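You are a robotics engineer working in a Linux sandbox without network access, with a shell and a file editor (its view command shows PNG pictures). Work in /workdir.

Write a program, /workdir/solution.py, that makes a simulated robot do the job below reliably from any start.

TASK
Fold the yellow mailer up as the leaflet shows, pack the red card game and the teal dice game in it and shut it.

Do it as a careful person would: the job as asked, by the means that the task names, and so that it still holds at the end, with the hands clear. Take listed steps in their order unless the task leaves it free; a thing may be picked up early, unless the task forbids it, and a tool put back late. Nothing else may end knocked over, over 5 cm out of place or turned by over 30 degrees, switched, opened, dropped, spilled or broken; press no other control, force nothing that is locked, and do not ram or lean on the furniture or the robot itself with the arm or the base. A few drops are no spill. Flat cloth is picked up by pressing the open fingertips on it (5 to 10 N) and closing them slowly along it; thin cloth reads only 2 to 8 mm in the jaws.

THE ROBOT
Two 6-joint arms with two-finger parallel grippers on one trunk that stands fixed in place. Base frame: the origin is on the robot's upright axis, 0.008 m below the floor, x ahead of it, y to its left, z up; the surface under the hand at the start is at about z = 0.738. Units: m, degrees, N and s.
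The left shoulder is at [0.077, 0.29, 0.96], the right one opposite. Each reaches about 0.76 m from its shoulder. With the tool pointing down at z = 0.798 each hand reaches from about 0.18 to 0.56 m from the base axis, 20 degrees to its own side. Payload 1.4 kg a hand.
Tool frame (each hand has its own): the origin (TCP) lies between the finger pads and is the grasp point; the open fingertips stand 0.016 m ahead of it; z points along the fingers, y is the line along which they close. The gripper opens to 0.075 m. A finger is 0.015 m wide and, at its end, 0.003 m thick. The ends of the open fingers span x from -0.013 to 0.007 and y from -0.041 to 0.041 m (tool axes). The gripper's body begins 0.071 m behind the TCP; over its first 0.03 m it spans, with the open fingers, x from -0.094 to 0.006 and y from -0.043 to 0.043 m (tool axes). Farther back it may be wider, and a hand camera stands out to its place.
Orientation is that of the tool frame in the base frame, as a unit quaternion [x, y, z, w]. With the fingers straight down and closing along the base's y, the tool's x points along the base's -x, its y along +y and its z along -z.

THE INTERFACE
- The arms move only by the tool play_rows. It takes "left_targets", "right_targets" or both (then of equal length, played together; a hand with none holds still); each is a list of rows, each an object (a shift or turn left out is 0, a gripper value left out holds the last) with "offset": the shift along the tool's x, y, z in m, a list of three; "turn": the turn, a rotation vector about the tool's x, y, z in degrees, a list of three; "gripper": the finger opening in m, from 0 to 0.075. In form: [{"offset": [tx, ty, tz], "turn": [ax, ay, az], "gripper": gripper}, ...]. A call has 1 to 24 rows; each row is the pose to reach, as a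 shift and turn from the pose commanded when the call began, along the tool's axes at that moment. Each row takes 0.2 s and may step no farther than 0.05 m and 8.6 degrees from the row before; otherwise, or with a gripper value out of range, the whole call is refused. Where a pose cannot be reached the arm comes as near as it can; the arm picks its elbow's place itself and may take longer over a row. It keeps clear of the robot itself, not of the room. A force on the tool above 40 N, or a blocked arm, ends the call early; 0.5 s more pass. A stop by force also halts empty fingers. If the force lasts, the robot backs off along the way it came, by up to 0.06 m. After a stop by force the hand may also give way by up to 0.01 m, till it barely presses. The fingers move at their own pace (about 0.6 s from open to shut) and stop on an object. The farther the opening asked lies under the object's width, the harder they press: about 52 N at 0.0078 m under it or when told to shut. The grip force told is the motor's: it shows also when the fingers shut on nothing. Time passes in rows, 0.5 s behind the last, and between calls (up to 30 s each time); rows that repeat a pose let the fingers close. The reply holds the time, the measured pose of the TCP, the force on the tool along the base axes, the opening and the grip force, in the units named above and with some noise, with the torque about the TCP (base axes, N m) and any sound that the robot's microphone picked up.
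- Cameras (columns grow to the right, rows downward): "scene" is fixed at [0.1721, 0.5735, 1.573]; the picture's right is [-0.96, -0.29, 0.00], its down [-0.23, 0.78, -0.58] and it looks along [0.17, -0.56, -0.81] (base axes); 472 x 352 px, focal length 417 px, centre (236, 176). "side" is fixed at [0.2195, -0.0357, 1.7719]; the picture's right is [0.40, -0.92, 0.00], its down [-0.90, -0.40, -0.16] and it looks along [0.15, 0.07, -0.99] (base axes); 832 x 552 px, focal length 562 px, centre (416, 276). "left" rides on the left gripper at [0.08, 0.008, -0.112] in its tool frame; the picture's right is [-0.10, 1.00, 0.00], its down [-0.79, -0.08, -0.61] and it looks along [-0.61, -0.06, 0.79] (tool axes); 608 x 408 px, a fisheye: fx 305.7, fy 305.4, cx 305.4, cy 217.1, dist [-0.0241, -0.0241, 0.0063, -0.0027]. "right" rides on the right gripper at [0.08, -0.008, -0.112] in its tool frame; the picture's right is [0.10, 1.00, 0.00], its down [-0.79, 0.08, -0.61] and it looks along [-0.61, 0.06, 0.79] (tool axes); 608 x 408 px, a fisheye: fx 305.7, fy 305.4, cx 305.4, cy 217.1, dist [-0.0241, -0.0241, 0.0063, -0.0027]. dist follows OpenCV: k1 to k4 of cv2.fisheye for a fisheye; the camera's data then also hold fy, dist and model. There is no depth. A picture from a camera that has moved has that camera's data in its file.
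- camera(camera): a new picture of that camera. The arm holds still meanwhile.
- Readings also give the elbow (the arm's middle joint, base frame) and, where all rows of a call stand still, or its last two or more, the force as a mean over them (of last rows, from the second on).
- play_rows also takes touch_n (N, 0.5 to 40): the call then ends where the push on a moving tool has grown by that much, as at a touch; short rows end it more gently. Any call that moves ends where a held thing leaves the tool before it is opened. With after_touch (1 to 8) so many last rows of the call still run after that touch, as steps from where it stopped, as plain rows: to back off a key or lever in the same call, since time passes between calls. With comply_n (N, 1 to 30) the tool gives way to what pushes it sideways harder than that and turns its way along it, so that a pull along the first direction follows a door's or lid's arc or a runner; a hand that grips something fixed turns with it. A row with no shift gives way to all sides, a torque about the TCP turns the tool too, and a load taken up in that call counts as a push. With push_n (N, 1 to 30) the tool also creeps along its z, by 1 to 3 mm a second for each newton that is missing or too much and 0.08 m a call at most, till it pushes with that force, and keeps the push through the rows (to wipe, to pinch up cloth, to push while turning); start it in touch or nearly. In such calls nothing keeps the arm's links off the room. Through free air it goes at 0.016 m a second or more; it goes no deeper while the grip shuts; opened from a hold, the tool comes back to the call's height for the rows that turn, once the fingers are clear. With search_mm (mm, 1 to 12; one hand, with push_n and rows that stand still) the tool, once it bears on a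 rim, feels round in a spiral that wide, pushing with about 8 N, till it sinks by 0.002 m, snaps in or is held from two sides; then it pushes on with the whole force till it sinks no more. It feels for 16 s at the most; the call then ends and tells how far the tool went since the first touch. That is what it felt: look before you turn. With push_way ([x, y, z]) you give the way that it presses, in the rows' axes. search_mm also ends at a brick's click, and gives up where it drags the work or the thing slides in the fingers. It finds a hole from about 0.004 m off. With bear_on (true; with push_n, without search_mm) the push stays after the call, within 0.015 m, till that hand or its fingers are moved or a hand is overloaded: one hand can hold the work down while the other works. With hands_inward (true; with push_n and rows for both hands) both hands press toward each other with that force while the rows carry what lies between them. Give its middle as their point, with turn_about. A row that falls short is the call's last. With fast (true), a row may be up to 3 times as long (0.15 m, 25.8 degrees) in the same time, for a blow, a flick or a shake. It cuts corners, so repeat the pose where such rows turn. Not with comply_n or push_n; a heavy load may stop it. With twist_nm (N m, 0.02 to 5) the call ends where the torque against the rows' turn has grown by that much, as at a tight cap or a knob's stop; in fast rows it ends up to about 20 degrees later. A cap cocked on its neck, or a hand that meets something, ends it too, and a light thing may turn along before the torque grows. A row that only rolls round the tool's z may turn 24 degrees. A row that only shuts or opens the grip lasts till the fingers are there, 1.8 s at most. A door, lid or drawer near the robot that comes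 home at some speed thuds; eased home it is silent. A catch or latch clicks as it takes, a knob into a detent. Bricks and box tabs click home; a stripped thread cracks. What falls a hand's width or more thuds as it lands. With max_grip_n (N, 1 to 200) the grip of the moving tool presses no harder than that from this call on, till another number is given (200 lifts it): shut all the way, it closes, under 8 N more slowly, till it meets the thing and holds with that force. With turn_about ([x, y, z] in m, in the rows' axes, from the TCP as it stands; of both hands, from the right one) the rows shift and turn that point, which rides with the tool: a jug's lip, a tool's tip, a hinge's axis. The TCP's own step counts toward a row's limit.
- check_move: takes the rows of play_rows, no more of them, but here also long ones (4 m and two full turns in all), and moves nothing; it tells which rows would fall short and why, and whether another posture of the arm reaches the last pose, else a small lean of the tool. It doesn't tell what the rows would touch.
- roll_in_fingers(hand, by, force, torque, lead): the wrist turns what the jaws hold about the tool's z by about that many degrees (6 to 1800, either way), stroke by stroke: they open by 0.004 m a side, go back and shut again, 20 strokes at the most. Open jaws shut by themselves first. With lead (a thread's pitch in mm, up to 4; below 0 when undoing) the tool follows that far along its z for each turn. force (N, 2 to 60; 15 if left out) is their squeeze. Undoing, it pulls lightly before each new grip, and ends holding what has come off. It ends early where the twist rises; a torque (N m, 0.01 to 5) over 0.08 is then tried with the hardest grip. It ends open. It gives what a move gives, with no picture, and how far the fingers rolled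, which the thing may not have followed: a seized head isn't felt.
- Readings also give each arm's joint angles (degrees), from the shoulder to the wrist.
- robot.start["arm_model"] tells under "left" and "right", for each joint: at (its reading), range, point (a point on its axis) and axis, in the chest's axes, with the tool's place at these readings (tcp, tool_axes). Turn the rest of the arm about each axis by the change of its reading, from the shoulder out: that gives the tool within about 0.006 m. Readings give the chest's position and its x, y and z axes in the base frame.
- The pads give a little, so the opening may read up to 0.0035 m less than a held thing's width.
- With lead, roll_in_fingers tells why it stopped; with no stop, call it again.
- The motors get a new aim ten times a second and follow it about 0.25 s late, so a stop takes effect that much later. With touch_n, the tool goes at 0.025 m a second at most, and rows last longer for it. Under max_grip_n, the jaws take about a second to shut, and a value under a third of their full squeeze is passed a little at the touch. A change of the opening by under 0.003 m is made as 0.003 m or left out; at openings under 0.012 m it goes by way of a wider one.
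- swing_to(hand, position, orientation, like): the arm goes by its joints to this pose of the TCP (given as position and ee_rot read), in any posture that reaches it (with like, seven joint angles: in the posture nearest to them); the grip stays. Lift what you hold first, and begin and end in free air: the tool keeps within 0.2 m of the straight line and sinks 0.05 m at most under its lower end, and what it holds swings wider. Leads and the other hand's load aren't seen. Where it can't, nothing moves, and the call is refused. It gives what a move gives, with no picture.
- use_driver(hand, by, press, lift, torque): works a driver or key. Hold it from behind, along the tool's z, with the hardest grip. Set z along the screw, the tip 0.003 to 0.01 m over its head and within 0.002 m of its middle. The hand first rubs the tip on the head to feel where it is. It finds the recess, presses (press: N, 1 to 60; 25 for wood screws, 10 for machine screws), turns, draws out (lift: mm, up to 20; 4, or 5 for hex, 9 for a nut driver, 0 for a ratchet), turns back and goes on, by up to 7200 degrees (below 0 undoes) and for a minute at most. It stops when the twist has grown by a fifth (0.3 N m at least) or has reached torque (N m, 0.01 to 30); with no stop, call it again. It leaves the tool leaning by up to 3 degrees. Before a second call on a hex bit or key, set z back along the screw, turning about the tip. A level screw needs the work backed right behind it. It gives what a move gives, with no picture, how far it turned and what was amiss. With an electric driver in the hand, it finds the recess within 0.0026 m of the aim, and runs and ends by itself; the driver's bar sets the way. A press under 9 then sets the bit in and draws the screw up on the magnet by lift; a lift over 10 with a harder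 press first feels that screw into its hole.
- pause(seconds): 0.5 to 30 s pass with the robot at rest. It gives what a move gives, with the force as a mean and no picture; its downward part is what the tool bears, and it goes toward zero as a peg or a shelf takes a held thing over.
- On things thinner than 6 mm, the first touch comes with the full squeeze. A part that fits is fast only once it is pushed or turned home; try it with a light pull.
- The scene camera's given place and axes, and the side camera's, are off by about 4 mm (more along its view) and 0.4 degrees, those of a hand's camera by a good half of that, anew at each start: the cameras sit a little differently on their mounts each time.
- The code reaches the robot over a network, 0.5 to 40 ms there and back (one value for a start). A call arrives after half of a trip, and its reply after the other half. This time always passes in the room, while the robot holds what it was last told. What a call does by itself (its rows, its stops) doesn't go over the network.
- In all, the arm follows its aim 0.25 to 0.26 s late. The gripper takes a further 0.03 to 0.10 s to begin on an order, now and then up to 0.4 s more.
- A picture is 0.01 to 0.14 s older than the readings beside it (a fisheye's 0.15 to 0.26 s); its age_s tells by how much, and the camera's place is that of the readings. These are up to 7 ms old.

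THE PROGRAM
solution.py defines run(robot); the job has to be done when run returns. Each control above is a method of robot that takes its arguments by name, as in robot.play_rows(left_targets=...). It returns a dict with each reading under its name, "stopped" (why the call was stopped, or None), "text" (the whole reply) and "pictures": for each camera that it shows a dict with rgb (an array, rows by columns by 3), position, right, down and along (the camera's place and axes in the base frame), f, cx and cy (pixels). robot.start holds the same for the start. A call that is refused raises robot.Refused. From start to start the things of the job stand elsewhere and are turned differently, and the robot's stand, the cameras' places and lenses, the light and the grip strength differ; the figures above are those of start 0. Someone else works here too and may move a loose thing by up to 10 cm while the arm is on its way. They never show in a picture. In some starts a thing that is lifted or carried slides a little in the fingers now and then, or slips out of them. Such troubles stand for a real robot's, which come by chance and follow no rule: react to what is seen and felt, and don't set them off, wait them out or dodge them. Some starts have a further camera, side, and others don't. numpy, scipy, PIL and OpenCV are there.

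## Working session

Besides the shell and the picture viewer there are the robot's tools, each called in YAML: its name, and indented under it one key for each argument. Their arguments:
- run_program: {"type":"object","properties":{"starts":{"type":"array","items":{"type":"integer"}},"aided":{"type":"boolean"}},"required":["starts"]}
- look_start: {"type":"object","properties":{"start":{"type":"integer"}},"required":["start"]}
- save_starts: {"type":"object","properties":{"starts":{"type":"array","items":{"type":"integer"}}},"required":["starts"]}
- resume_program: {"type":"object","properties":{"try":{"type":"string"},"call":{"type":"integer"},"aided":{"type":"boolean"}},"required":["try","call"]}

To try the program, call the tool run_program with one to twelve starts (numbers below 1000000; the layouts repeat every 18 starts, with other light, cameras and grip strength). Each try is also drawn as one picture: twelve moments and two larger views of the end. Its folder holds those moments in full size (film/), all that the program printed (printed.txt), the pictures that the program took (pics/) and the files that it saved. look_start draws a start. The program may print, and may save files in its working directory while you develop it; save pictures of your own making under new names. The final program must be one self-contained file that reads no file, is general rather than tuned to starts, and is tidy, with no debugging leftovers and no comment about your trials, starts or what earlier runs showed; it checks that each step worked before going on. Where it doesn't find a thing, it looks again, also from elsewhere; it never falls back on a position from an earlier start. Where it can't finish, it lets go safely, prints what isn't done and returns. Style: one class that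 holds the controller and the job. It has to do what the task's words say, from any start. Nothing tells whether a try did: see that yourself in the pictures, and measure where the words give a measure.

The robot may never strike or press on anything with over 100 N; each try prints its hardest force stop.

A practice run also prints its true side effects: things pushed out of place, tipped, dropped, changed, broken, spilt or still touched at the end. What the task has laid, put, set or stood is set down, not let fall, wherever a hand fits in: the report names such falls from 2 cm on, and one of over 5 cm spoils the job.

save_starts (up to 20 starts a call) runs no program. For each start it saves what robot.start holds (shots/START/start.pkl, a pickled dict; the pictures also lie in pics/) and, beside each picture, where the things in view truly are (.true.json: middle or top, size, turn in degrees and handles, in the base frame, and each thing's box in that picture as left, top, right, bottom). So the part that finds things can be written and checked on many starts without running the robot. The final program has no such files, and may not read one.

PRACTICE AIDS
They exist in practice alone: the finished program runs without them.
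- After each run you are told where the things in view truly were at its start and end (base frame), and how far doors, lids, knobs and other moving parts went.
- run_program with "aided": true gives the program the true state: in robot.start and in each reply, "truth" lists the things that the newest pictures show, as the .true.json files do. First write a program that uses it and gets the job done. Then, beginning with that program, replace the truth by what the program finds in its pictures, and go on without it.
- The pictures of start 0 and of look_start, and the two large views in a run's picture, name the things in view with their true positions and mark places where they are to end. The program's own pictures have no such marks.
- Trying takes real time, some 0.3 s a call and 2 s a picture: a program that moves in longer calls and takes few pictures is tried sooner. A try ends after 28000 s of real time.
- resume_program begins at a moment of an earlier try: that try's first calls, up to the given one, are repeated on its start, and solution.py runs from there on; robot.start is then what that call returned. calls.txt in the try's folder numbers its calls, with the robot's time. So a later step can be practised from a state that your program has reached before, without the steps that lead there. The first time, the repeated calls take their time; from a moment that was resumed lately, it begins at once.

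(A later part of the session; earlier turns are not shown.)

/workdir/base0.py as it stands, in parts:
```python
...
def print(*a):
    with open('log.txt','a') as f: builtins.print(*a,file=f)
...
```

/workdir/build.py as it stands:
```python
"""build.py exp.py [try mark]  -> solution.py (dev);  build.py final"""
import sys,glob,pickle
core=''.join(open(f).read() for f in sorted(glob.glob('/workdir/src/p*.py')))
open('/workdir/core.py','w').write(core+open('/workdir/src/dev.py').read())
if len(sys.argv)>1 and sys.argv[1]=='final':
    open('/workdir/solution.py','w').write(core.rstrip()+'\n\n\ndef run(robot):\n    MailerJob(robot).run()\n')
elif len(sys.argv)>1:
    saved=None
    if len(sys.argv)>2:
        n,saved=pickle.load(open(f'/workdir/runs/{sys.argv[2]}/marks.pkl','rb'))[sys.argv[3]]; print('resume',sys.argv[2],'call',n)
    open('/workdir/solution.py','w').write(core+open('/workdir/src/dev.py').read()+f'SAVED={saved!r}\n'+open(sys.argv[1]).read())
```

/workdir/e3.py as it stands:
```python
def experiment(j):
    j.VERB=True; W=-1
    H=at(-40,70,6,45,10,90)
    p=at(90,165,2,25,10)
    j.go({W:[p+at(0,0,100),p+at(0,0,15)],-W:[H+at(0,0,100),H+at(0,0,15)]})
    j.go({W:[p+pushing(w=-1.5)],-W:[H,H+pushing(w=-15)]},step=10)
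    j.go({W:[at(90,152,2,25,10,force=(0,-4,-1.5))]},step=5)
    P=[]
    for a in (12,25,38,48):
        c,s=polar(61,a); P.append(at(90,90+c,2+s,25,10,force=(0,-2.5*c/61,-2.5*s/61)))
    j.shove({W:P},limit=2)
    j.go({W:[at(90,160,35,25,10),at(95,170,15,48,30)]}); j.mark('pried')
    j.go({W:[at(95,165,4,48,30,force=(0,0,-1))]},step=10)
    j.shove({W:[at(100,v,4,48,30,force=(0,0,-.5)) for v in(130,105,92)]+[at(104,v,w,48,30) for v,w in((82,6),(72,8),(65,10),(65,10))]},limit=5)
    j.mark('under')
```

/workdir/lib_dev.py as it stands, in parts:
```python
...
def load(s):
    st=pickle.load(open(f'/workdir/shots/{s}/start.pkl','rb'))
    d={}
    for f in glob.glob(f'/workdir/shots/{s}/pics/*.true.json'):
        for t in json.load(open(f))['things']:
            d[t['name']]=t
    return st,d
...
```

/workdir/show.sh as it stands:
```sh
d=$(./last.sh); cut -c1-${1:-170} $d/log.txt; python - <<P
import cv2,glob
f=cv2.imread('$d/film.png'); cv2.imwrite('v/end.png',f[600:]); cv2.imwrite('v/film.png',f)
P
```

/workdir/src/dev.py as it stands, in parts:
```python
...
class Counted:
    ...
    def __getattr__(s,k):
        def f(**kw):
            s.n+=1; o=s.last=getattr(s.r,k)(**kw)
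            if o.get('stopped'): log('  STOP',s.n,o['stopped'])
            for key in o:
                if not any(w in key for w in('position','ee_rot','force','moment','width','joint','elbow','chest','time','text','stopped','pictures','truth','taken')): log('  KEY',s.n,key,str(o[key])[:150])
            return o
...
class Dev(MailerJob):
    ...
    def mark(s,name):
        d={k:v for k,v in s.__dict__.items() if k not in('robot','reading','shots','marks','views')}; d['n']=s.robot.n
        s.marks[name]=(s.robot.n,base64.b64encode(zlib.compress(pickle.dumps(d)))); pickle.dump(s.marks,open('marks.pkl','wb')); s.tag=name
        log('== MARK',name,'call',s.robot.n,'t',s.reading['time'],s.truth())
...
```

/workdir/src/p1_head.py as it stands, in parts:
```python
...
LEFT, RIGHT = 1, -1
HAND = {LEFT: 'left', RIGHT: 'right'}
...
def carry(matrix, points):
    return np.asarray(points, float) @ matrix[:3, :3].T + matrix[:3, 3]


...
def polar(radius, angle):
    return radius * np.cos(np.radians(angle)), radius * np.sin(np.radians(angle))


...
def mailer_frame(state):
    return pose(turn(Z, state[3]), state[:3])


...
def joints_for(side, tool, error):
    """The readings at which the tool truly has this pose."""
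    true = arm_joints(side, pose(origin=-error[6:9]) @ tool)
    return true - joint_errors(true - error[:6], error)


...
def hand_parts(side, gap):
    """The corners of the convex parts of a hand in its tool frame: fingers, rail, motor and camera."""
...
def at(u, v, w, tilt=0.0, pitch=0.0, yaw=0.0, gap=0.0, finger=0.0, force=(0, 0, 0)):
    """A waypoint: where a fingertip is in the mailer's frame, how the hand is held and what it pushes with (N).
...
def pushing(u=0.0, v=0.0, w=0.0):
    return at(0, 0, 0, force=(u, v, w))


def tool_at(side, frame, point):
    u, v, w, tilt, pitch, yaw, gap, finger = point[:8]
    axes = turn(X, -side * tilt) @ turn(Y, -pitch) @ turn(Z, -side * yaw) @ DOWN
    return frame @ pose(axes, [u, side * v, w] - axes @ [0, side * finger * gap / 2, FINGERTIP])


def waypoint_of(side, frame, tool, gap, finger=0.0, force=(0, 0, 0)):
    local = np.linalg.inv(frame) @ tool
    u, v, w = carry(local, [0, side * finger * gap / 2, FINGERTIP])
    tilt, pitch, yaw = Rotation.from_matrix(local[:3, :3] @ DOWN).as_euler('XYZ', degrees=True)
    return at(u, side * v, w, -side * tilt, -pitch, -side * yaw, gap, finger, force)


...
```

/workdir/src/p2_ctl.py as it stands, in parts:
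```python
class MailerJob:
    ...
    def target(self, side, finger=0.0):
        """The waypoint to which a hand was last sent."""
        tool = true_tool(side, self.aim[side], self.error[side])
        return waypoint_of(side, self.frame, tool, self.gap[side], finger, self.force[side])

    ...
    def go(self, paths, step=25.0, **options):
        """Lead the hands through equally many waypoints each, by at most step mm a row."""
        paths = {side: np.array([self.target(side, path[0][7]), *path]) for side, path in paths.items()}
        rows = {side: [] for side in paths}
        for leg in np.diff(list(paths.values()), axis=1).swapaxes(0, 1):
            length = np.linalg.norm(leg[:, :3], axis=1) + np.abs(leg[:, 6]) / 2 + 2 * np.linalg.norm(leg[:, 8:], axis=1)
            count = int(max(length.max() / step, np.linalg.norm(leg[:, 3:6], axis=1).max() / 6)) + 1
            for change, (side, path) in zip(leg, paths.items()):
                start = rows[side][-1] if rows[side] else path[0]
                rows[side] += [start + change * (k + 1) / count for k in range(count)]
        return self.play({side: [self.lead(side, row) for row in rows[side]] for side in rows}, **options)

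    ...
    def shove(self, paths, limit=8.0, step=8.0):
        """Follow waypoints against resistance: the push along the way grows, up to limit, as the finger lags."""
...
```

```bash
cd /workdir && cat dry.py offl.py lib_dev.py last.sh; ls runs | tail -20
```

```text
"""dry run of motion code: reach and clearance of every row"""
from core import *
from scipy.spatial import cKDTree
def cloud(part,n=4):
    t=np.linspace(0,1,n)[:,None,None,None]; return np.unique(np.round((part[:,None]*t+part[None]*(1-t)).reshape(-1,3),1),axis=0)
_C={}
def clouds(side,gap):
    k=(side,round(gap/5))
    if k not in _C:
        P=hand_parts(side,k[1]*5); st=np.linspace([-15,side*4,-105],[70,side*7,-118],8)
        f=np.vstack([cloud(p,5) for p in P[:6]])
        _C[k]=dict(tip=f[f[:,2]>=-8],fin=f[f[:,2]<-8],body=np.vstack([cloud(P[6],7),cloud(P[7],5)]),cam=np.vstack([cloud(P[8],3),st]))
    return _C[k]
g=np.stack(np.meshgrid(np.arange(-126,304,3.),np.arange(-219,220,3.),[1.5],indexing='ij'),-1).reshape(-1,3)
lab=CHART[(g[:,0]*2+640).astype(int),(g[:,1]*2+640).astype(int)]; FLAT=np.vstack([g[lab>=0],RIM_PLACE]); LAB=np.r_[lab[lab>=0],RIM_PANEL]
def card(state):
    P=panel_poses(state)[0]; return np.einsum('nij,nj->ni',P[LAB,:3,:3],FLAT)+P[LAB,:3,3]
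def mk(x=360,y=0,yaw=0,z=732,**a):
    s=np.r_[x,y,z,yaw,np.zeros(16)]
    for n in NAMES[1:]:
        k=short(n)
        s[FOLD[n]]=a.get(k,a.get(k[1:],0) if not isinstance(n,str) else 0)
    return s
def armpts(side,q):
    p=arm_chain(side,q)[1]; r=unit(np.cross(np.cross(p[3]-p[2],Z) if 0 else turn(Z,-side*q[0])@Y,p[2]-p[3]))
    return np.vstack([np.linspace(p[1],p[2],8),np.linspace(p[2],p[3],3),np.linspace(p[3],p[3]+80*r,3)])
def jmargin(side,T):
    q=arm_joints(side,T); m=np.minimum(q-JOINT_RANGE[0]-[0,0,14,0,0,0],JOINT_RANGE[1]-q); miss=np.linalg.norm(arm_chain(side,q)[0][:3,3]-T[:3,3])
    if miss>.1: m[2]=-miss
    A=armpts(side,q); d=np.linalg.norm(np.c_[np.maximum(A[:,0]-110,0),np.maximum(abs(A[:,2]-880)-10,0)],axis=1).min()-38
    c=clouds(side,0); A=carry(T,np.vstack([c['body'],c['cam']])); d=min(d,np.linalg.norm(np.c_[np.maximum(A[:,0]-110,0),np.maximum(abs(A[:,2]-880)-10,0)],axis=1).min())
    return np.r_[m,d],q
def clear(side,point,state,other=None):
    F=mailer_frame(state); T=tool_at(side,F,point); tree=cKDTree(card(state)); o=''
    C={k:carry(T,v) for k,v in clouds(side,point[6]).items()}
    for k,v in C.items():
        d,i=tree.query(v); a=d.argmin(); o+=f' {k}:{d[a]-1.5:.0f}{short(NAMES[LAB[i[a]]])}'
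    m,q=jmargin(side,T); A=armpts(side,q); d,i=tree.query(A); o+=f' arm:{d.min()-38:.0f}'
    o+=f" low:{min(C[k][:,2].min() for k in('fin','body','cam'))-state[2]:.0f}/{A[:,2].min()-38-state[2]:.0f}"
    if other is not None:
        T2=tool_at(-side,F,other); t2=cKDTree(carry(T2,np.vstack(list(clouds(-side,other[6]).values())))); B=armpts(-side,arm_joints(-side,T2)); al=np.vstack(list(C.values()))
        o+=f" other:{min(t2.query(al)[0].min(),t2.query(A)[0].min()-38,cKDTree(B).query(al)[0].min()-38,cKDTree(B).query(A)[0].min()-76):.0f}"
    print(np.round(point).astype(int),o,'q',np.round(q).astype(int))
def reach(name,path,xs=(280,320,360,400,440),ys=(-60,0,60),z=730):
    o=f'{name:10s}'
    for x in xs:
        o+=f' |{x}:'
        for y in ys:
            m=np.min([jmargin(1,tool_at(1,mailer_frame(mk(x,y,0,z)),p))[0] for p in path],0); o+=f" {m.min():3.0f}{'absepyrC'[1:][m.argmin()]}"
    print(o)
"""offline helpers: replay saved shots, fake robot with reach/clearance checks"""
from core import *
import core
class Fake:
    Refused=RuntimeError
    def __init__(s,reading=None,lens=None): s.start=reading; s.lens=lens
    def camera(s,camera): return {'pictures':{camera:s.lens}}
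def replay(sh):
    j=MailerJob(Fake(sh['reading'],sh['lens'])); j.state=sh['state'].copy(); j.error=sh['error']
    return j,j.shoot(sh['side'])
def draw(view,state,res=None,scale=1):
    im=np.ascontiguousarray(view['lens']['rgb'][...,::-1]).copy(); im[view['hidden']>.5]=im[view['hidden']>.5]*.7+(40,0,0)
    im=cv2.resize(im,None,fx=scale,fy=scale,interpolation=cv2.INTER_CUBIC)
    r=res['rims'] if res else MailerJob.visible_rims(view,panel_poses(state)[0])
    for i,p in enumerate(r['pixel']):
        ok=res is None or (r['found'][i] and abs(r['miss'][i])<2)
        cv2.circle(im,tuple(((p+.5)*scale).astype(int).tolist()),1,((0,255,0) if r['outline'][i] else (255,0,0)) if ok else (0,0,255),-1)
    return im
def sheet(ims,cols,name='v/m.png',scale=1):
    ims=list(ims); ims+=[ims[0]*0]*(-len(ims)%cols)
    o=np.vstack([np.hstack(ims[i:i+cols]) for i in range(0,len(ims),cols)]); cv2.imwrite('/workdir/'+name,cv2.resize(o,None,fx=scale,fy=scale,interpolation=cv2.INTER_AREA))
import numpy as np, cv2, json, glob, pickle
def load(s):
    st=pickle.load(open(f'/workdir/shots/{s}/start.pkl','rb'))
    d={}
    for f in glob.glob(f'/workdir/shots/{s}/pics/*.true.json'):
        for t in json.load(open(f))['things']:
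            d[t['name']]=t
    return st,d
def project(c,P):
    P=np.asarray(P,float)-np.array(c['position'])
    x=P@np.array(c['right']);y=P@np.array(c['down']);z=P@np.array(c['along'])
    if c.get('model')=='fisheye':
        r=np.hypot(x,y)+1e-12; th=np.arctan2(r,z); k=c['dist']
        td=th*(1+k[0]*th**2+k[1]*th**4+k[2]*th**6+k[3]*th**8)
        return np.stack([c['cx']+c['f']*td*x/r,c['cy']+c['fy']*td*y/r],-1)
    return np.stack([c['cx']+c['f']*x/z,c['cy']+c.get('fy',c['f'])*y/z],-1)
#!/bin/sh
ls -d /workdir/runs/* | tail -1
002_start2
003_start16
004_start16
005_start16
006_start16
007_start16
008_start16
009_start16
010_start16
011_start1
011_start13
011_start16
012_start1
012_start11
012_start17
012_start3
012_start6
012_start8
013_start3
014_start3
```

View /workdir/start0/pics/000_side.png

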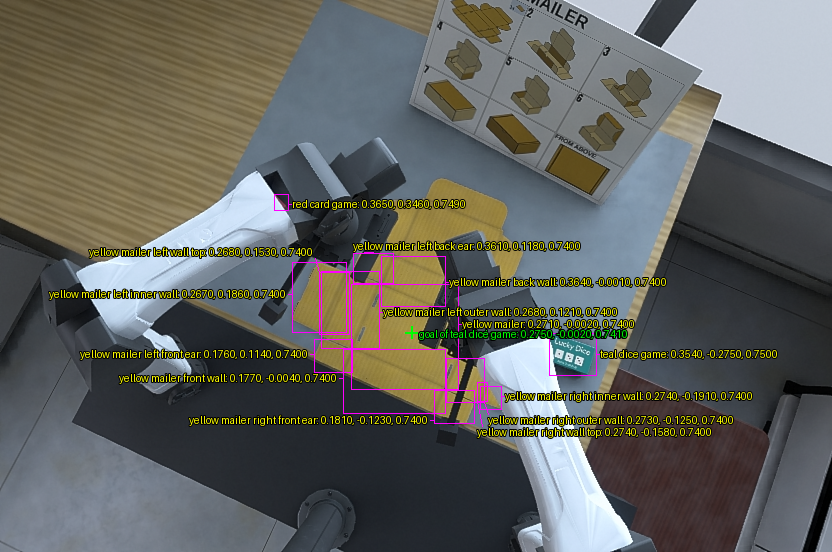

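```bash
cd /workdir && python - <<'P'
s=open('src/p2_ctl.py').read()
s=s.replace('''        """Lead the hands through equally many waypoints each, by at most step mm a row."""
        paths = {side: np.array([self.target(side, path[0][7]), *path]) for side, path in paths.items()}
''','''        """Lead the hands through their waypoints together, by at most step mm a row."""
        count = max(map(len, paths.values()))
        paths = {side: np.array([self.target(side, path[0][7]), *path, *[path[-1]] * (count - len(path))])
                 for side, path in paths.items()}
''')
open('src/p2_ctl.py','w').write(s)
P
python build.py e3.py 012_start3 drag
```

```text
resume 012_start3 call 36
```

resume_program:
  try: "012_start3"
  call: 36
  aided: true

```text
start 3: the program ran to its end; ended at 59 s after 16 calls; force stops 0; side effects: mailer is still touched; picture: runs/015_start3/film.png
truly, at the start (base frame, m): yellow mailer middle [0.369, -0.066, 0.733], turned -104.0 degrees; red card game middle [0.392, 0.307, 0.743], turned 127.0 degrees; yellow mailer inside top [0.372, -0.067, 0.735], turned -104.0 degrees; teal dice game middle [0.482, -0.372, 0.744], turned -94.0 degrees; yellow mailer left front ear middle [0.307, 0.071, 0.733], turned to -0.0 degrees (shut 90.0, open 0.0); yellow mailer right outer wall middle [0.339, -0.186, 0.733], turned to 0.0 degrees (shut 90.0, open 0.0); yellow mailer right wall top middle [0.332, -0.218, 0.733], turned to 0.0 degrees (shut 90.0, open 0.0); yellow mailer left outer wall middle [0.398, 0.053, 0.733], turned to 0.0 degrees (shut 90.0, open 0.0); yellow mailer right back ear middle [0.43, -0.203, 0.733], turned to 0.0 degrees (shut 90.0, open 0.0); yellow mailer left wall top middle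 [0.405, 0.085, 0.733], turned to 0.0 degrees (shut 90.0, open 0.0); yellow mailer right inner wall middle [0.324, -0.249, 0.733], turned to 0.0 degrees (shut 90.0, open 0.0); yellow mailer left inner wall middle [0.413, 0.117, 0.733], turned to 0.0 degrees (shut 90.0, open 0.0); yellow mailer right front ear middle [0.251, -0.159, 0.733], turned to -0.0 degrees (shut 90.0, open 0.0); yellow mailer front wall middle [0.278, -0.044, 0.733], turned to 0.0 degrees (shut 90.0, open 0.0); yellow mailer back wall middle [0.46, -0.088, 0.733], turned to -0.0 degrees (shut 90.0, open 0.0); yellow mailer left back ear middle [0.486, 0.027, 0.733], turned to 0.0 degrees (shut 90.0, open 0.0)
truly, at the end (base frame, m): yellow mailer middle [0.387, -0.051, 0.733], turned -100.0 degrees; red card game middle [0.392, 0.307, 0.743], turned 127.0 degrees; yellow mailer inside top [0.391, -0.052, 0.735], turned -100.0 degrees; teal dice game middle [0.482, -0.372, 0.744], turned -94.0 degrees; yellow mailer right back ear middle [0.457, -0.184, 0.733], turned to -0.0 degrees (shut 90.0, open 0.0); yellow mailer left outer wall middle [0.408, 0.07, 0.733], turned to 0.0 degrees (shut 90.0, open 0.0); yellow mailer left front ear middle [0.317, 0.081, 0.733], turned to 0.0 degrees (shut 90.0, open 0.0); yellow mailer back wall middle [0.479, -0.068, 0.733], turned to -0.0 degrees (shut 90.0, open 0.0); yellow mailer left wall top middle [0.414, 0.102, 0.733], turned to -0.0 degrees (shut 90.0, open 0.0); yellow mailer front wall middle [0.295, -0.035, 0.733], turned to 0.0 degrees (shut 90.0, open 0.0); yellow mailer right outer wall middle [0.365, -0.173, 0.733], turned to 0.0 degrees (shut 90.0, open 0.0); yellow mailer right lid wing middle [0.553, -0.187, 0.733], turned to 0.0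 degrees (shut 90.0, open 0.0); yellow mailer right wall top middle [0.359, -0.205, 0.733], turned to -0.0 degrees (shut 90.0, open 0.0); yellow mailer left inner wall middle [0.42, 0.134, 0.733], turned to -0.0 degrees (shut 90.0, open 0.0); yellow mailer lid middle [0.569, -0.084, 0.733], turned to 0.0 degrees (shut 90.0, open 0.0); yellow mailer right inner wall middle [0.354, -0.237, 0.733], turned to -0.0 degrees (shut 90.0, open 0.0)
truly, parts that move: yellow mailer left front ear turns from 90 (shut) to 0 (open) degrees: -0 at the start, -0 to -0 on the way, 0 at the end; yellow mailer right outer wall turns from 90 (shut) to 0 (open) degrees: 0 at the start, 0 to 0 on the way, 0 at the end; yellow mailer right wall top turns from 90 (shut) to 0 (open) degrees: 0 at the start, 0 to 0 on the way, -0 at the end; yellow mailer left outer wall turns from 90 (shut) to 0 (open) degrees: 0 at the start, 0 to 0 on the way, 0 at the end; yellow mailer right back ear turns from 90 (shut) to 0 (open) degrees: 0 at the start, 0 to 0 on the way, -0 at the end; yellow mailer left wall top turns from 90 (shut) to 0 (open) degrees: 0 at the start, 0 to 0 on the way, -0 at the end; yellow mailer right inner wall turns from 90 (shut) to 0 (open) degrees: 0 at the start, 0 to 0 on the way, -0 at the end; yellow mailer left inner wall turns from 90 (shut) to 0 (open) degrees: 0 at the start, 0 to 0 on the way, -0 at the end
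```

```bash
cd /workdir && ./show.sh
```

```text
 37 r[ 89 165  16] e[-1  0 -1] f[0 0 0] g0 l[-41  69  20] e[-1 -1 -1] f[0 0 0] g0 M[381 -54 733] -13
 38 r[ 85 168   1] e[-5  3 -1] f[ 0  0 -2] g0 l[-41  70   6] e[-1  0  0] f[  0   0 -15] g0 M[382 -55 733] -13
 39 r[ 90 146   5] e[ 0 -6  3] f[ 0 -4 -2] g0 
 40 r[ 91 141  17] e[ 1 -9  2] f[ 0 -2 -1] g0 
 41 r[ 88 138  27] e[-2 -7 -1] f[ 0 -2 -1] g0 
 42 r[ 88 132  37] e[-2 -6 -3] f[ 0 -2 -2] g0 
 43 r[ 86 127  43] e[-4 -4 -5] f[ 0 -2 -2] g0 
 44 r[ 93 169  13] e[-2 -1 -2] f[0 0 0] g0 
== MARK pried call 44 t 50.5 M[382 -55 733] -13
 45 r[ 90 168   2] e[-5  3 -2] f[ 0  0 -1] g0 
 46 r[104 131   5] e[4 1 1] f[0 0 0] g0 M[385 -53 733] -11
 47 r[103 104   6] e[ 3 -1  2] f[0 0 0] g0 M[386 -52 733] -11
 48 r[104  94   6] e[4 2 2] f[0 0 0] g0 M[387 -51 733] -10
 49 r[108  79  11] e[ 4 -3  5] f[ 0 -1  0] g0 
 50 r[106  71  10] e[ 2 -1  2] f[0 0 0] g0 
 51 r[105  65  10] e[1 0 0] f[0 0 0] g0 
 52 r[105  65  10] e[1 0 0] f[0 0 0] g0 
== MARK under call 52 t 59.0 M[387 -51 733] -10
END t 59.0 calls 52 M[387 -51 733] -10
```

```bash
cd /workdir && cat > e3.py <<'P'
def experiment(j):
    j.VERB=True; W=-1
    H=at(-36,70,6,45,0,90,40)
    p=at(90,162,1,15,10,0,40,1)
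    j.go({W:[p+at(0,0,100),p+at(0,0,15)],-W:[H+at(0,0,100),H+at(0,0,15)]})
    j.go({W:[p+pushing(w=-1.5)],-W:[H,H+pushing(w=-15)]},step=10)
    j.go({W:[p+at(0,-13.5,0,force=(0,-3.5,-1.5))]},step=5)
    P=[]
    for a in (12,25,38,50,60):
        c,s=polar(58.5,a); P.append(at(90,90+c+s/20,s-2*s/30,15,10,0,40,1,force=(0,-2.5*c/58,-1*s/58)))
    j.shove({W:P},limit=2)
    j.go({W:[at(90,165,60,25,10,0,40,1),at(95,170,15,48,30,0,0,1)]}); j.mark('pried')
    j.go({W:[at(95,160,4,48,30,force=(0,0,-1))]},step=10)
    j.shove({W:[at(100,v,4,48,30,force=(0,0,-.5)) for v in(130,105,92)]+[at(104,v,w,48,30) for v,w in((82,6),(72,8),(65,10))]},limit=5)
    j.mark('under')
    def arc(a,pitch=0,r=45):
        c,s=polar(1,a); return at(64+r*c+7*s,62,1.5+r*s-7*c,55,pitch)
    j.shove({W:[arc(a,p) for a,p in((35,15),(50,5),(65,0),(80,0),(90,0),(100,0),(110,0))]},limit=8)
    j.mark('up')
P
python build.py e3.py 012_start3 drag
```

```text
resume 012_start3 call 36
```

resume_program:
  try: "012_start3"
  call: 36
  aided: true

```text
start 3: the program ran to its end; ended at 65 s after 23 calls; force stops 0; side effects: mailer is still touched; picture: runs/016_start3/film.png
truly, at the start (base frame, m): yellow mailer middle [0.369, -0.066, 0.733], turned -104.0 degrees; red card game middle [0.392, 0.307, 0.743], turned 127.0 degrees; yellow mailer inside top [0.372, -0.067, 0.735], turned -104.0 degrees; teal dice game middle [0.482, -0.372, 0.744], turned -94.0 degrees; yellow mailer left front ear middle [0.307, 0.071, 0.733], turned to -0.0 degrees (shut 90.0, open 0.0); yellow mailer right outer wall middle [0.339, -0.186, 0.733], turned to 0.0 degrees (shut 90.0, open 0.0); yellow mailer right wall top middle [0.332, -0.218, 0.733], turned to 0.0 degrees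 (shut 90.0, open 0.0); yellow mailer left outer wall middle [0.398, 0.053, 0.733], turned to 0.0 degrees (shut 90.0, open 0.0); yellow mailer right back ear middle [0.43, -0.203, 0.733], turned to 0.0 degrees (shut 90.0, open 0.0); yellow mailer left wall top middle [0.405, 0.085, 0.733], turned to 0.0 degrees (shut 90.0, open 0.0); yellow mailer right inner wall middle [0.324, -0.249, 0.733], turned to 0.0 degrees (shut 90.0, open 0.0); yellow mailer left inner wall middle [0.413, 0.117, 0.733], turned to 0.0 degrees (shut 90.0, open 0.0); yellow mailer right front ear middle [0.251, -0.159, 0.733], turned to -0.0 degrees (shut 90.0, open 0.0); yellow mailer front wall middle [0.278, -0.044, 0.733], turned to 0.0 degrees (shut 90.0, open 0.0); yellow mailer back wall middle [0.46, -0.088, 0.733], turned to -0.0 degrees (shut 90.0, open 0.0); yellow mailer left back ear middle [0.486, 0.027, 0.733], turned to 0.0 degrees (shut 90.0, open 0.0)
truly, at the end (base frame, m): yellow mailer middle [0.396, -0.046, 0.733], turned -94.0 degrees; red card game middle [0.392, 0.307, 0.743], turned 127.0 degrees; yellow mailer inside top [0.4, -0.046, 0.735], turned -94.0 degrees; teal dice game middle [0.482, -0.372, 0.744], turned -94.0 degrees; yellow mailer left outer wall middle [0.405, 0.077, 0.733], turned to 0.0 degrees (shut 90.0, open 0.0); yellow mailer right outer wall middle [0.386, -0.169, 0.733], turned to 0.0 degrees (shut 90.0, open 0.0); yellow mailer left front ear middle [0.313, 0.079, 0.733], turned to 0.0 degrees (shut 90.0, open 0.0); yellow mailer right wall top middle [0.384, -0.202, 0.733], turned to 0.0 degrees (shut 90.0, open 0.0); yellow mailer right back ear middle [0.479, -0.171, 0.733], turned to 0.1 degrees (shut 90.0, open 0.0); yellow mailer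 left wall top middle [0.407, 0.109, 0.733], turned to -0.0 degrees (shut 90.0, open 0.0); yellow mailer front wall middle [0.303, -0.039, 0.733], turned to 0.0 degrees (shut 90.0, open 0.0); yellow mailer right inner wall middle [0.382, -0.234, 0.733], turned to 0.0 degrees (shut 90.0, open 0.0); yellow mailer left inner wall middle [0.41, 0.142, 0.733], turned to -0.0 degrees (shut 90.0, open 0.0); yellow mailer back wall middle [0.489, -0.053, 0.733], turned to -0.0 degrees (shut 90.0, open 0.0); yellow mailer right front ear middle [0.295, -0.157, 0.733], turned to 0.0 degrees (shut 90.0, open 0.0); yellow mailer left back ear middle [0.497, 0.065, 0.733], turned to 0.0 degrees (shut 90.0, open 0.0)
truly, parts that move: yellow mailer left front ear turns from 90 (shut) to 0 (open) degrees: -0 at the start, -0 to -0 on the way, 0 at the end; yellow mailer right outer wall turns from 90 (shut) to 0 (open) degrees: 0 at the start, 0 to 0 on the way, 0 at the end; yellow mailer right wall top turns from 90 (shut) to 0 (open) degrees: 0 at the start, 0 to 0 on the way, 0 at the end; yellow mailer left outer wall turns from 90 (shut) to 0 (open) degrees: 0 at the start, 0 to 0 on the way, 0 at the end; yellow mailer right back ear turns from 90 (shut) to 0 (open) degrees: 0 at the start, 0 to 5.5 on the way, 0.1 at the end; yellow mailer left wall top turns from 90 (shut) to 0 (open) degrees: 0 at the start, 0 to 0 on the way, -0 at the end; yellow mailer right inner wall turns from 90 (shut) to 0 (open) degrees: 0 at the start, 0 to 0 on the way, 0 at the end; yellow mailer left inner wall turns from 90 (shut) to 0 (open) degrees: 0 at the start, 0 to 0 on the way, -0 at the end
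```

```bash
cd /workdir && ./show.sh
```

```text
 37 r[ 89 163  15] e[-1  1 -1] f[0 0 0] g40 l[-36  70  20] e[ 0  0 -1] f[0 0 0] g40 M[381 -54 733] -13
 38 r[ 86 165   2] e[-4  3  1] f[ 0  0 -2] g40 l[-40  71   7] e[-4  1  1] f[  0   0 -15] g40 
 39 r[ 89 146   3] e[-1 -3  2] f[ 0 -4 -2] g40 M[382 -54 733] -13
 40 r[ 90 146   9] e[ 0 -2 -2] f[ 0 -2  0] g40 Rbe=6
 41 r[ 89 140  22] e[-1 -4 -1] f[ 0 -2  0] g40 Rbe=0 M[383 -54 733] -13
 42 r[ 93 128  35] e[  3 -10   1] f[ 0 -2  0] g40 
 43 r[ 90 124  39] e[ 0 -6 -2] f[ 0 -2 -1] g40 
 44 r[ 89 117  44] e[-1 -5 -3] f[ 0 -1 -1] g40 
 45 r[ 93 171  14] e[-2  1 -1] f[0 0 0] g0 
== MARK pried call 45 t 51.3 M[383 -54 733] -13
 46 r[ 92 165   2] e[-3  5 -2] f[ 0  0 -1] g0 
 47 r[103 145   2] e[ 3 15 -2] f[0 0 0] g0 Rbe=1 M[385 -53 733] -11
 48 r[95 92  9] e[ -5 -13   5] f[ 0 -5  0] g0 Rbe=0 M[396 -46 733] -4
 49 r[99 89  6] e[-1 -3  2] f[ 0 -1  0] g0 
 50 r[105  81   7] e[ 1 -1  1] f[0 0 0] g0 
 51 r[104  72   7] e[ 0  0 -1] f[0 0 0] g0 
 52 r[104  64   9] e[ 0 -1 -1] f[0 0 0] g0 
== MARK under call 52 t 59.0 M[396 -46 733] -4
 53 r[104  62  21] e[-1  0 -1] f[0 0 0] g0 
 54 r[98 61 32] e[ 0 -1  0] f[0 0 0] g0 
 55 r[88 62 38] e[-1  0 -1] f[0 0 0] g0 
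 56 r[76 63 41] e[-2  1 -3] f[0 0 0] g0 
 57 r[69 63 45] e[-2  1 -2] f[0 0 0] g0 
 58 r[61 63 45] e[-2  1 -2] f[0 0 0] g0 
 59 r[53 63 44] e[-2  1 -2] f[0 0 0] g0 
== MARK up call 59 t 65.3 M[396 -46 733] -4
END t 65.3 calls 59 M[396 -46 733] -4
```

```bash
cd /workdir && python - <<'P'
s=open('src/p1_head.py').read()
s=s.replace('''def waypoint_of(''','''def standing(point):
    """The waypoint raised so that its height is that of the fingertips' lowest corner."""
    corners = carry(tool_at(LEFT, np.eye(4), point), np.vstack(hand_parts(LEFT, point[6])[:6]))
    return point + at(0, 0, point[2] - corners[:, 2].min())


def waypoint_of(''')
open('src/p1_head.py','w').write(s)
P
cat > e4.py <<'P'
def both(*p): return {h:list(p) for h in HAND}
def experiment(j):
    j.VERB=True; W=-1
    p=standing(at(200,141,0,5,25,0,30,1))
    j.go(both(p+at(0,0,100),p+at(0,0,12)))
    j.go(both(p+pushing(w=-2)),step=10)
    j.go(both(p+at(0,-9.5,0,force=(0,-2,-2)),p+at(0,-9.5,0,force=(0,-6,-2))),step=5)
    for a in (8,16,24,33):
        c,s=polar(49.5,a); j.go(both(p+at(0,c-59,s,a/2,force=(0,-5,0))),step=5)
    j.go(both(p+at(0,c-59,s,a/2),p+at(0,10,s+5,a/2)),step=8); j.mark('pried')
    H=at(10,70,6,45,0,90,40)
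    q=standing(at(190,142,0,45,25,0,30,1))
    j.go({W:[q+at(0,0,30),q+at(0,0,10)],-W:[p+at(0,10,70),H+at(0,0,70),H+at(0,0,15)]})
    j.go({W:[q+pushing(w=-1)],-W:[H,H+pushing(w=-12)]},step=10)
    j.go({W:[q+at(0,-22,0,force=(0,-1,-1))]},step=6)
    j.mark('under')
    for a in (10,20,35,50,62,70):
        c,s=polar(120,a); j.go({W:[at(64+c+s/15,120,s-c/40,45,25*(1-a/90),0,30,1,force=(-s/120,0,c/120))]},step=12)
    for a in (50,30,20):
        c,s=polar(120,a); j.go({W:[at(64+c+s/15,120,s-c/40,45,25*(1-a/90),0,30,1)]},step=12)
    j.go({W:[at(180,170,35,45,20,0,0,1)]}); j.mark('raised')
P
python build.py e4.py 012_start3 drag
```

```text
resume 012_start3 call 36
```

resume_program:
  try: "012_start3"
  call: 36
  aided: true

```text
start 3: the program ran to its end; ended at 79 s after 22 calls; force stops 1, the hardest at 40 N; side effects: none; picture: runs/017_start3/film.png
truly, at the start (base frame, m): yellow mailer middle [0.369, -0.066, 0.733], turned -104.0 degrees; red card game middle [0.392, 0.307, 0.743], turned 127.0 degrees; yellow mailer inside top [0.372, -0.067, 0.735], turned -104.0 degrees; teal dice game middle [0.482, -0.372, 0.744], turned -94.0 degrees; yellow mailer left front ear middle [0.307, 0.071, 0.733], turned to -0.0 degrees (shut 90.0, open 0.0); yellow mailer right outer wall middle [0.339, -0.186, 0.733], turned to 0.0 degrees (shut 90.0, open 0.0); yellow mailer right wall top middle [0.332, -0.218, 0.733], turned to 0.0 degrees (shut 90.0, open 0.0); yellow mailer left outer wall middle [0.398, 0.053, 0.733], turned to 0.0 degrees (shut 90.0, open 0.0); yellow mailer right back ear middle [0.43, -0.203, 0.733], turned to 0.0 degrees (shut 90.0, open 0.0); yellow mailer left wall top middle [0.405, 0.085, 0.733],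 turned to 0.0 degrees (shut 90.0, open 0.0); yellow mailer right inner wall middle [0.324, -0.249, 0.733], turned to 0.0 degrees (shut 90.0, open 0.0); yellow mailer left inner wall middle [0.413, 0.117, 0.733], turned to 0.0 degrees (shut 90.0, open 0.0); yellow mailer right front ear middle [0.251, -0.159, 0.733], turned to -0.0 degrees (shut 90.0, open 0.0); yellow mailer front wall middle [0.278, -0.044, 0.733], turned to 0.0 degrees (shut 90.0, open 0.0); yellow mailer back wall middle [0.46, -0.088, 0.733], turned to -0.0 degrees (shut 90.0, open 0.0); yellow mailer left back ear middle [0.486, 0.027, 0.733], turned to 0.0 degrees (shut 90.0, open 0.0)
truly, at the end (base frame, m): yellow mailer middle [0.388, -0.048, 0.733], turned -103.0 degrees; red card game middle [0.392, 0.307, 0.743], turned 127.0 degrees; yellow mailer inside top [0.392, -0.049, 0.735], turned -103.0 degrees; teal dice game middle [0.482, -0.372, 0.744], turned -94.0 degrees; yellow mailer left outer wall middle [0.416, 0.072, 0.734], turned to 0.7 degrees (shut 90.0, open 0.0); yellow mailer left wall top middle [0.424, 0.104, 0.734], turned to 0.3 degrees (shut 90.0, open 0.0); yellow mailer left back ear middle [0.505, 0.046, 0.734], turned to 1.0 degrees (shut 90.0, open 0.0); yellow mailer right lid wing middle [0.547, -0.192, 0.734], turned to 0.8 degrees (shut 90.0, open 0.0); yellow mailer left front ear middle [0.325, 0.088, 0.734], turned to 1.3 degrees (shut 90.0, open 0.0); yellow mailer right back ear middle [0.451, -0.185, 0.733], turned to 0.0 degrees (shut 90.0, open 0.0); yellow mailer left inner wall middle [0.431, 0.135, 0.735], turned to 0.2 degrees (shut 90.0, open 0.0); yellow mailer back wall middle [0.48, -0.069, 0.733], turned to 0.0 degrees (shut 90.0, open 0.0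); yellow mailer front wall middle [0.298, -0.027, 0.733], turned to 0.0 degrees (shut 90.0, open 0.0); yellow mailer right inner wall middle [0.346, -0.231, 0.733], turned to -0.1 degrees (shut 90.0, open 0.0); yellow mailer right wall top middle [0.353, -0.2, 0.733], turned to -0.1 degrees (shut 90.0, open 0.0); yellow mailer left lid wing middle [0.594, 0.01, 0.733], turned to 0.0 degrees (shut 90.0, open 0.0)
truly, parts that move: yellow mailer left front ear turns from 90 (shut) to 0 (open) degrees: -0 at the start, -0 to 1.4 on the way, 1.3 at the end; yellow mailer right outer wall turns from 90 (shut) to 0 (open) degrees: 0 at the start, 0 to 0.1 on the way, 0.1 at the end; yellow mailer right wall top turns from 90 (shut) to 0 (open) degrees: 0 at the start, -0.1 to 0 on the way, -0.1 at the end; yellow mailer left outer wall turns from 90 (shut) to 0 (open) degrees: 0 at the start, 0 to 1.2 on the way, 0.7 at the end; yellow mailer right back ear turns from 90 (shut) to 0 (open) degrees: 0 at the start, 0 to 0 on the way, 0 at the end; yellow mailer left wall top turns from 90 (shut) to 0 (open) degrees: 0 at the start, 0 to 0.3 on the way, 0.3 at the end; yellow mailer right inner wall turns from 90 (shut) to 0 (open) degrees: 0 at the start, -0.1 to 0 on the way, -0.1 at the end; yellow mailer left inner wall turns from 90 (shut) to 0 (open) degrees: 0 at the start, 0 to 0.2 on the way, 0.2 at the end
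```

```bash
cd /workdir && ./show.sh
```

```text
 37 l[170 144   3] e[-30   3 -12] f[0 0 0] g30 r[199 141  14] e[-1  0 -1] f[0 0 0] g30 M[383 -54 733] -14
 38 l[170 145   2] e[-30   4  -1] f[ 0  0 -2] g30 r[196 144   3] e[-4  3  0] f[ 0  0 -2] g30 
 39 l[172 132   3] e[-28   0   0] f[ 0 -6 -2] g30 r[198 127   5] e[-2 -4  2] f[ 0 -6 -2] g31 M[383 -55 733] -14
 40 l[174 128   4] e[-26  -3  -6] f[ 0 -5  0] g30 r[201 122   7] e[ 1 -9 -2] f[ 0 -5  0] g31 Rw=1 M[385 -51 734] -13
 41 l[174 128   4] e[-26  -1 -12] f[ 0 -5  0] g30 r[199 122  14] e[-1 -7 -2] f[ 0 -5  0] g31 Lo=1 Lbe=1 Rw=2 M[384 -51 737] -13 tilt2
 42 l[195  90  28] e[ -5 -38   5] f[ 0 -5  0] g30 r[199  98  27] e[ -1 -29   5] f[ 0 -5  0] g30 Rt=-0 Ri=-0 Rw=1 M[388 -48 733] -13
 43 l[191  85  29] e[ -9 -39  -1] f[ 0 -5  0] g30 r[198  95  36] e[ -2 -29   6] f[ 0 -5  0] g30 
 44 l[199 149  29] e[-1 -2 -6] f[0 0 0] g30 r[200 150  32] e[ 0 -1 -3] f[0 0 0] g30 
== MARK pried call 44 t 58.2 Lo=1 Lbe=1 Rt=-0 Ri=-0 Rw=1 M[388 -48 733] -13
 46 r[187 143  12] e[-3  1 -1] f[0 0 0] g30 l[10 69 21] e[ 0 -1  0] f[0 0 0] g39 Lfe=1
 47 r[186 144   3] e[-4  2 -1] f[ 0  0 -1] g30 l[ 9 71  6] e[-1  1  0] f[  0   0 -12] g39 
  STOP 48 stopped in row 5 (right hand): the force on the tool passed its limit at 40 N (the readings are from after the stop); the commanded pose is now the measured one
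  KEY 48 stops so far 1, the hardest at 40 N
 48 r[189 124   4] e[-1  4  0] f[0 0 0] g30 
== MARK under call 48 t 67.7 Lo=1 Lfe=1 Lbe=1 Rw=1 M[388 -48 733] -13
  KEY 49 stops so far 1, the hardest at 40 N
 49 r[185 118  19] e[ 1 -2  1] f[0 0 1] g30 
  KEY 50 stops so far 1, the hardest at 40 N
 50 r[180 117  39] e[ 0 -3  1] f[0 0 1] g30 
  KEY 51 stops so far 1, the hardest at 40 N
 51 r[164 119  66] e[-3 -1 -1] f[-1  0  1] g30 
  KEY 52 stops so far 1, the hardest at 40 N
 52 r[143 119  89] e[-4 -1 -1] f[-1  0  1] g30 
  KEY 53 stops so far 1, the hardest at 40 N
 53 r[120 119 101] e[-7 -1 -3] f[-1  0  0] g30 
  KEY 54 stops so far 1, the hardest at 40 N
 54 r[106 119 109] e[-7 -1 -3] f[-1  0  0] g30 
  KEY 55 stops so far 1, the hardest at 40 N
 55 r[147 119  90] e[ 0 -1  0] f[0 0 0] g30 
  KEY 56 stops so far 1, the hardest at 40 N
 56 r[169 120  56] e[-3  0 -2] f[0 0 0] g30 
  KEY 57 stops so far 1, the hardest at 40 N
 57 r[177 120  38] e[-2  0  0] f[0 0 0] g30 
  KEY 58 stops so far 1, the hardest at 40 N
 58 r[179 170  34] e[-1  0 -1] f[0 0 0] g0 
== MARK raised call 58 t 78.8 Lo=1 Lfe=1 Lbe=1 Rt=-0 Ri=-0 Rw=1 M[388 -48 733] -13
END t 78.8 calls 58 Lo=1 Lfe=1 Lbe=1 Rt=-0 Ri=-0 Rw=1 M[388 -48 733] -13
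```

```bash
cd /workdir && ls runs/017_start3; sed -n 36,40p runs/017_start3/calls.txt | cut -c1-300; cat > t.py <<'P'
from dry import *
import pickle,zlib,base64
d=pickle.loads(zlib.decompress(base64.b64decode(pickle.load(open('runs/012_start3/marks.pkl','rb'))['drag'][1])))
F=mailer_frame(d['state']); print(d['state'][:4])
p=standing(at(200,141,0,5,25,0,30,1)); q=standing(at(190,142,0,45,25,0,30,1))
for h in HAND:
    print(d['error'][h])
    for x in (p+at(0,0,100),p+at(0,0,50),p+at(0,0,12),p,q,q+at(0,-22,0)):
        print(h,joints_for(h,tool_at(h,F,x),d['error'][h]))
P
python t.py
```

```text
calls.txt
film
film.png
log.txt
marks.pkl
pics
printed.txt
shots.pkl
solution.py
36 37.3 s camera
37 41.3 s play_rows
38 42.8 s play_rows
39 46.3 s play_rows
40 49.5 s play_rows
[381.2 -55.5 732.4 -13.7]
[ 0.2 -0.5  0.6 -0.6 -0.5 -3.1 -0.4  0.4  1.2  1.4  9.9 -3.6  0.2  2.1  0.1  0.  -0. ]
1 [26.4 76.7 13.2 65.  91.5 16.8]
1 [26.4 81.9 13.2 59.7 91.5 16.8]
1 [26.4 86.1 13.2 55.5 91.5 16.8]
1 [26.4 87.4 13.2 54.2 91.5 16.8]
1 [14.4 74.6 50.8 20.9 51.2 26.9]
1 [16.7 74.4 51.3 19.  52.5 29.3]
[ 0.3 -0.3 -0.2  1.1  1.6  1.7  0.4 -0.4 -1.2  1.1  8.7  0.1 -3.2 -0.5 -0.4 -0.1 -0.2]
-1 [ 8.4 37.7 85.4 31.3 93.4 20.7]
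-1 [ 8.4 42.2 90.  22.2 93.4 20.7]
-1 [ 8.4 46.6 92.  15.8 93.4 20.7]
-1 [ 8.4 48.1 92.3 13.9 93.4 20.7]
-1 [ -6.6  47.6 110.1 -16.4  52.8  28.8]
-1 [ -3.6  48.1 109.5 -18.   54.7  31.7]
```

```bash
cd /workdir && sed -i "s/'truth','taken')/'truth','taken','stops so')/" src/dev.py && cat >> src/dev.py <<'P'
def both(*p): return {h:list(p) for h in HAND}
P
cat > e4.py <<'P'
def experiment(j):
    j.VERB=True; W=-1
    p=standing(at(90,157,0,5,15,0,30,1))
    j.go(both(p+at(0,0,80),p+at(0,0,12)))
    j.go(both(p+pushing(w=-1.5)),step=10)
    j.go(both(p+at(0,-8.5,0,force=(0,-2,-1.5)),p+at(0,-8.5,0,force=(0,-5,-1.5))),step=5)
    for a in (10,20,35,50):
        c,s=polar(58.5,a); j.go(both(p+at(0,c-67,s,a/2,force=(0,-4.5+a/25,0))),step=5)
    j.go(both(p+at(0,c-67,s,a/2),p+at(0,10,s+5,a/2)),step=8); j.mark('pried')
    H=at(-36,70,6,45,0,90,40)
    q=standing(at(97,160,3,48,30))
    j.go({W:[q+at(0,0,30),q+at(0,0,10)],-W:[p+at(0,10,70),H+at(0,0,70),H+at(0,0,15)]})
    j.go({W:[q],-W:[H,H+pushing(w=-15)]},step=10)
    j.shove({W:[q+at(3,-v,0) for v in(30,55,68)]+[at(104,v,w,48,30) for v,w in((82,8),(72,9),(65,10))]},limit=5)
    j.mark('under')
    def arc(a,pitch=0,r=45):
        c,s=polar(1,a); return at(64+r*c+7*s,62,1.5+r*s-7*c,55,pitch)
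    j.shove({W:[arc(a,p) for a,p in((45,15),(60,5),(75,0),(90,0))]},limit=8)
    j.mark('up')
    j.shove({W:[arc(a) for a in(100,110,120,125,125)]},limit=8)
    j.mark('over')
    for a in (100,80,60,40): j.go({W:[arc(a)]})
    j.mark('rest')
P
python build.py e4.py 012_start3 drag
```

```text
resume 012_start3 call 36
```

resume_program:
  try: "012_start3"
  call: 36
  aided: true

```text
start 3: the program ran to its end; ended at 78 s after 30 calls; force stops 0; side effects: mailer is still touched; mailer right back ear is still touched; picture: runs/018_start3/film.png
truly, at the start (base frame, m): yellow mailer middle [0.369, -0.066, 0.733], turned -104.0 degrees; red card game middle [0.392, 0.307, 0.743], turned 127.0 degrees; yellow mailer inside top [0.372, -0.067, 0.735], turned -104.0 degrees; teal dice game middle [0.482, -0.372, 0.744], turned -94.0 degrees; yellow mailer left front ear middle [0.307, 0.071, 0.733], turned to -0.0 degrees (shut 90.0, open 0.0); yellow mailer right outer wall middle [0.339, -0.186, 0.733], turned to 0.0 degrees (shut 90.0, open 0.0); yellow mailer right wall top middle [0.332, -0.218, 0.733], turned to 0.0 degrees (shut 90.0, open 0.0); yellow mailer left outer wall middle [0.398, 0.053, 0.733], turned to 0.0 degrees (shut 90.0, open 0.0); yellow mailer right back ear middle [0.43, -0.203, 0.733], turned to 0.0 degrees (shut 90.0, open 0.0); yellow mailer left wall top middle [0.405, 0.085, 0.733], turned to 0.0 degrees (shut 90.0, open 0.0); yellow mailer right inner wall middle [0.324, -0.249, 0.733], turned to 0.0 degrees (shut 90.0, open 0.0); yellow mailer left inner wall middle [0.413, 0.117, 0.733], turned to 0.0 degrees (shut 90.0, open 0.0); yellow mailer right front ear middle [0.251, -0.159, 0.733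], turned to -0.0 degrees (shut 90.0, open 0.0); yellow mailer front wall middle [0.278, -0.044, 0.733], turned to 0.0 degrees (shut 90.0, open 0.0); yellow mailer back wall middle [0.46, -0.088, 0.733], turned to -0.0 degrees (shut 90.0, open 0.0); yellow mailer left back ear middle [0.486, 0.027, 0.733], turned to 0.0 degrees (shut 90.0, open 0.0)
truly, at the end (base frame, m): yellow mailer middle [0.393, -0.047, 0.739], turned -97.0 degrees; red card game middle [0.392, 0.307, 0.743], turned 127.0 degrees; yellow mailer inside top [0.397, -0.047, 0.74], turned -97.0 degrees; teal dice game middle [0.482, -0.372, 0.744], turned -94.0 degrees; yellow mailer right back ear middle [0.471, -0.164, 0.768], turned to 51.7 degrees (shut 90.0, open 0.0); yellow mailer left outer wall middle [0.409, 0.075, 0.733], turned to 3.4 degrees (shut 90.0, open 0.0); yellow mailer left front ear middle [0.317, 0.082, 0.733], turned to 3.2 degrees (shut 90.0, open 0.0); yellow mailer right outer wall middle [0.378, -0.169, 0.745], turned to -1.6 degrees (shut 90.0, open 0.0); yellow mailer left wall top middle [0.413, 0.108, 0.733], turned to -0.0 degrees (shut 90.0, open 0.0); yellow mailer right wall top middle [0.374, -0.201, 0.746], turned to -0.0 degrees (shut 90.0, open 0.0); yellow mailer front wall middle [0.301, -0.035, 0.739], turned to 0.0 degrees (shut 90.0, open 0.0); yellow mailer back wall middle [0.486, -0.059, 0.739], turned to 0.5 degrees (shut 90.0, open 0.0); yellow mailer left inner wall middle [0.417, 0.14, 0.733], turned to -0.0 degrees (shut 90.0, open 0.0); yellow mailer right inner wall middle [0.37, -0.233, 0.747], turned to -0.0 degrees (shut 90.0, open 0.0); yellow mailer right lid wing middle [0.566, -0.174, 0.746], turned to 0.0 degrees (shut 90.0, open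 0.0); yellow mailer left back ear middle [0.5, 0.058, 0.741], turned to 17.7 degrees (shut 90.0, open 0.0)
truly, parts that move: yellow mailer left front ear turns from 90 (shut) to 0 (open) degrees: -0 at the start, -0 to 10.7 on the way, 3.2 at the end; yellow mailer right outer wall turns from 90 (shut) to 0 (open) degrees: 0 at the start, -2.8 to 2 on the way, -1.6 at the end; yellow mailer right wall top turns from 90 (shut) to 0 (open) degrees: 0 at the start, 0 to 0 on the way, -0 at the end; yellow mailer left outer wall turns from 90 (shut) to 0 (open) degrees: 0 at the start, 0 to 11.4 on the way, 3.4 at the end; yellow mailer right back ear turns from 90 (shut) to 0 (open) degrees: 0 at the start, 0 to 64.6 on the way, 51.7 at the end; yellow mailer left wall top turns from 90 (shut) to 0 (open) degrees: 0 at the start, 0 to 0 on the way, -0 at the end; yellow mailer right inner wall turns from 90 (shut) to 0 (open) degrees: 0 at the start, 0 to 0 on the way, -0 at the end; yellow mailer left inner wall turns from 90 (shut) to 0 (open) degrees: 0 at the start, 0 to 0 on the way, -0 at the end
```

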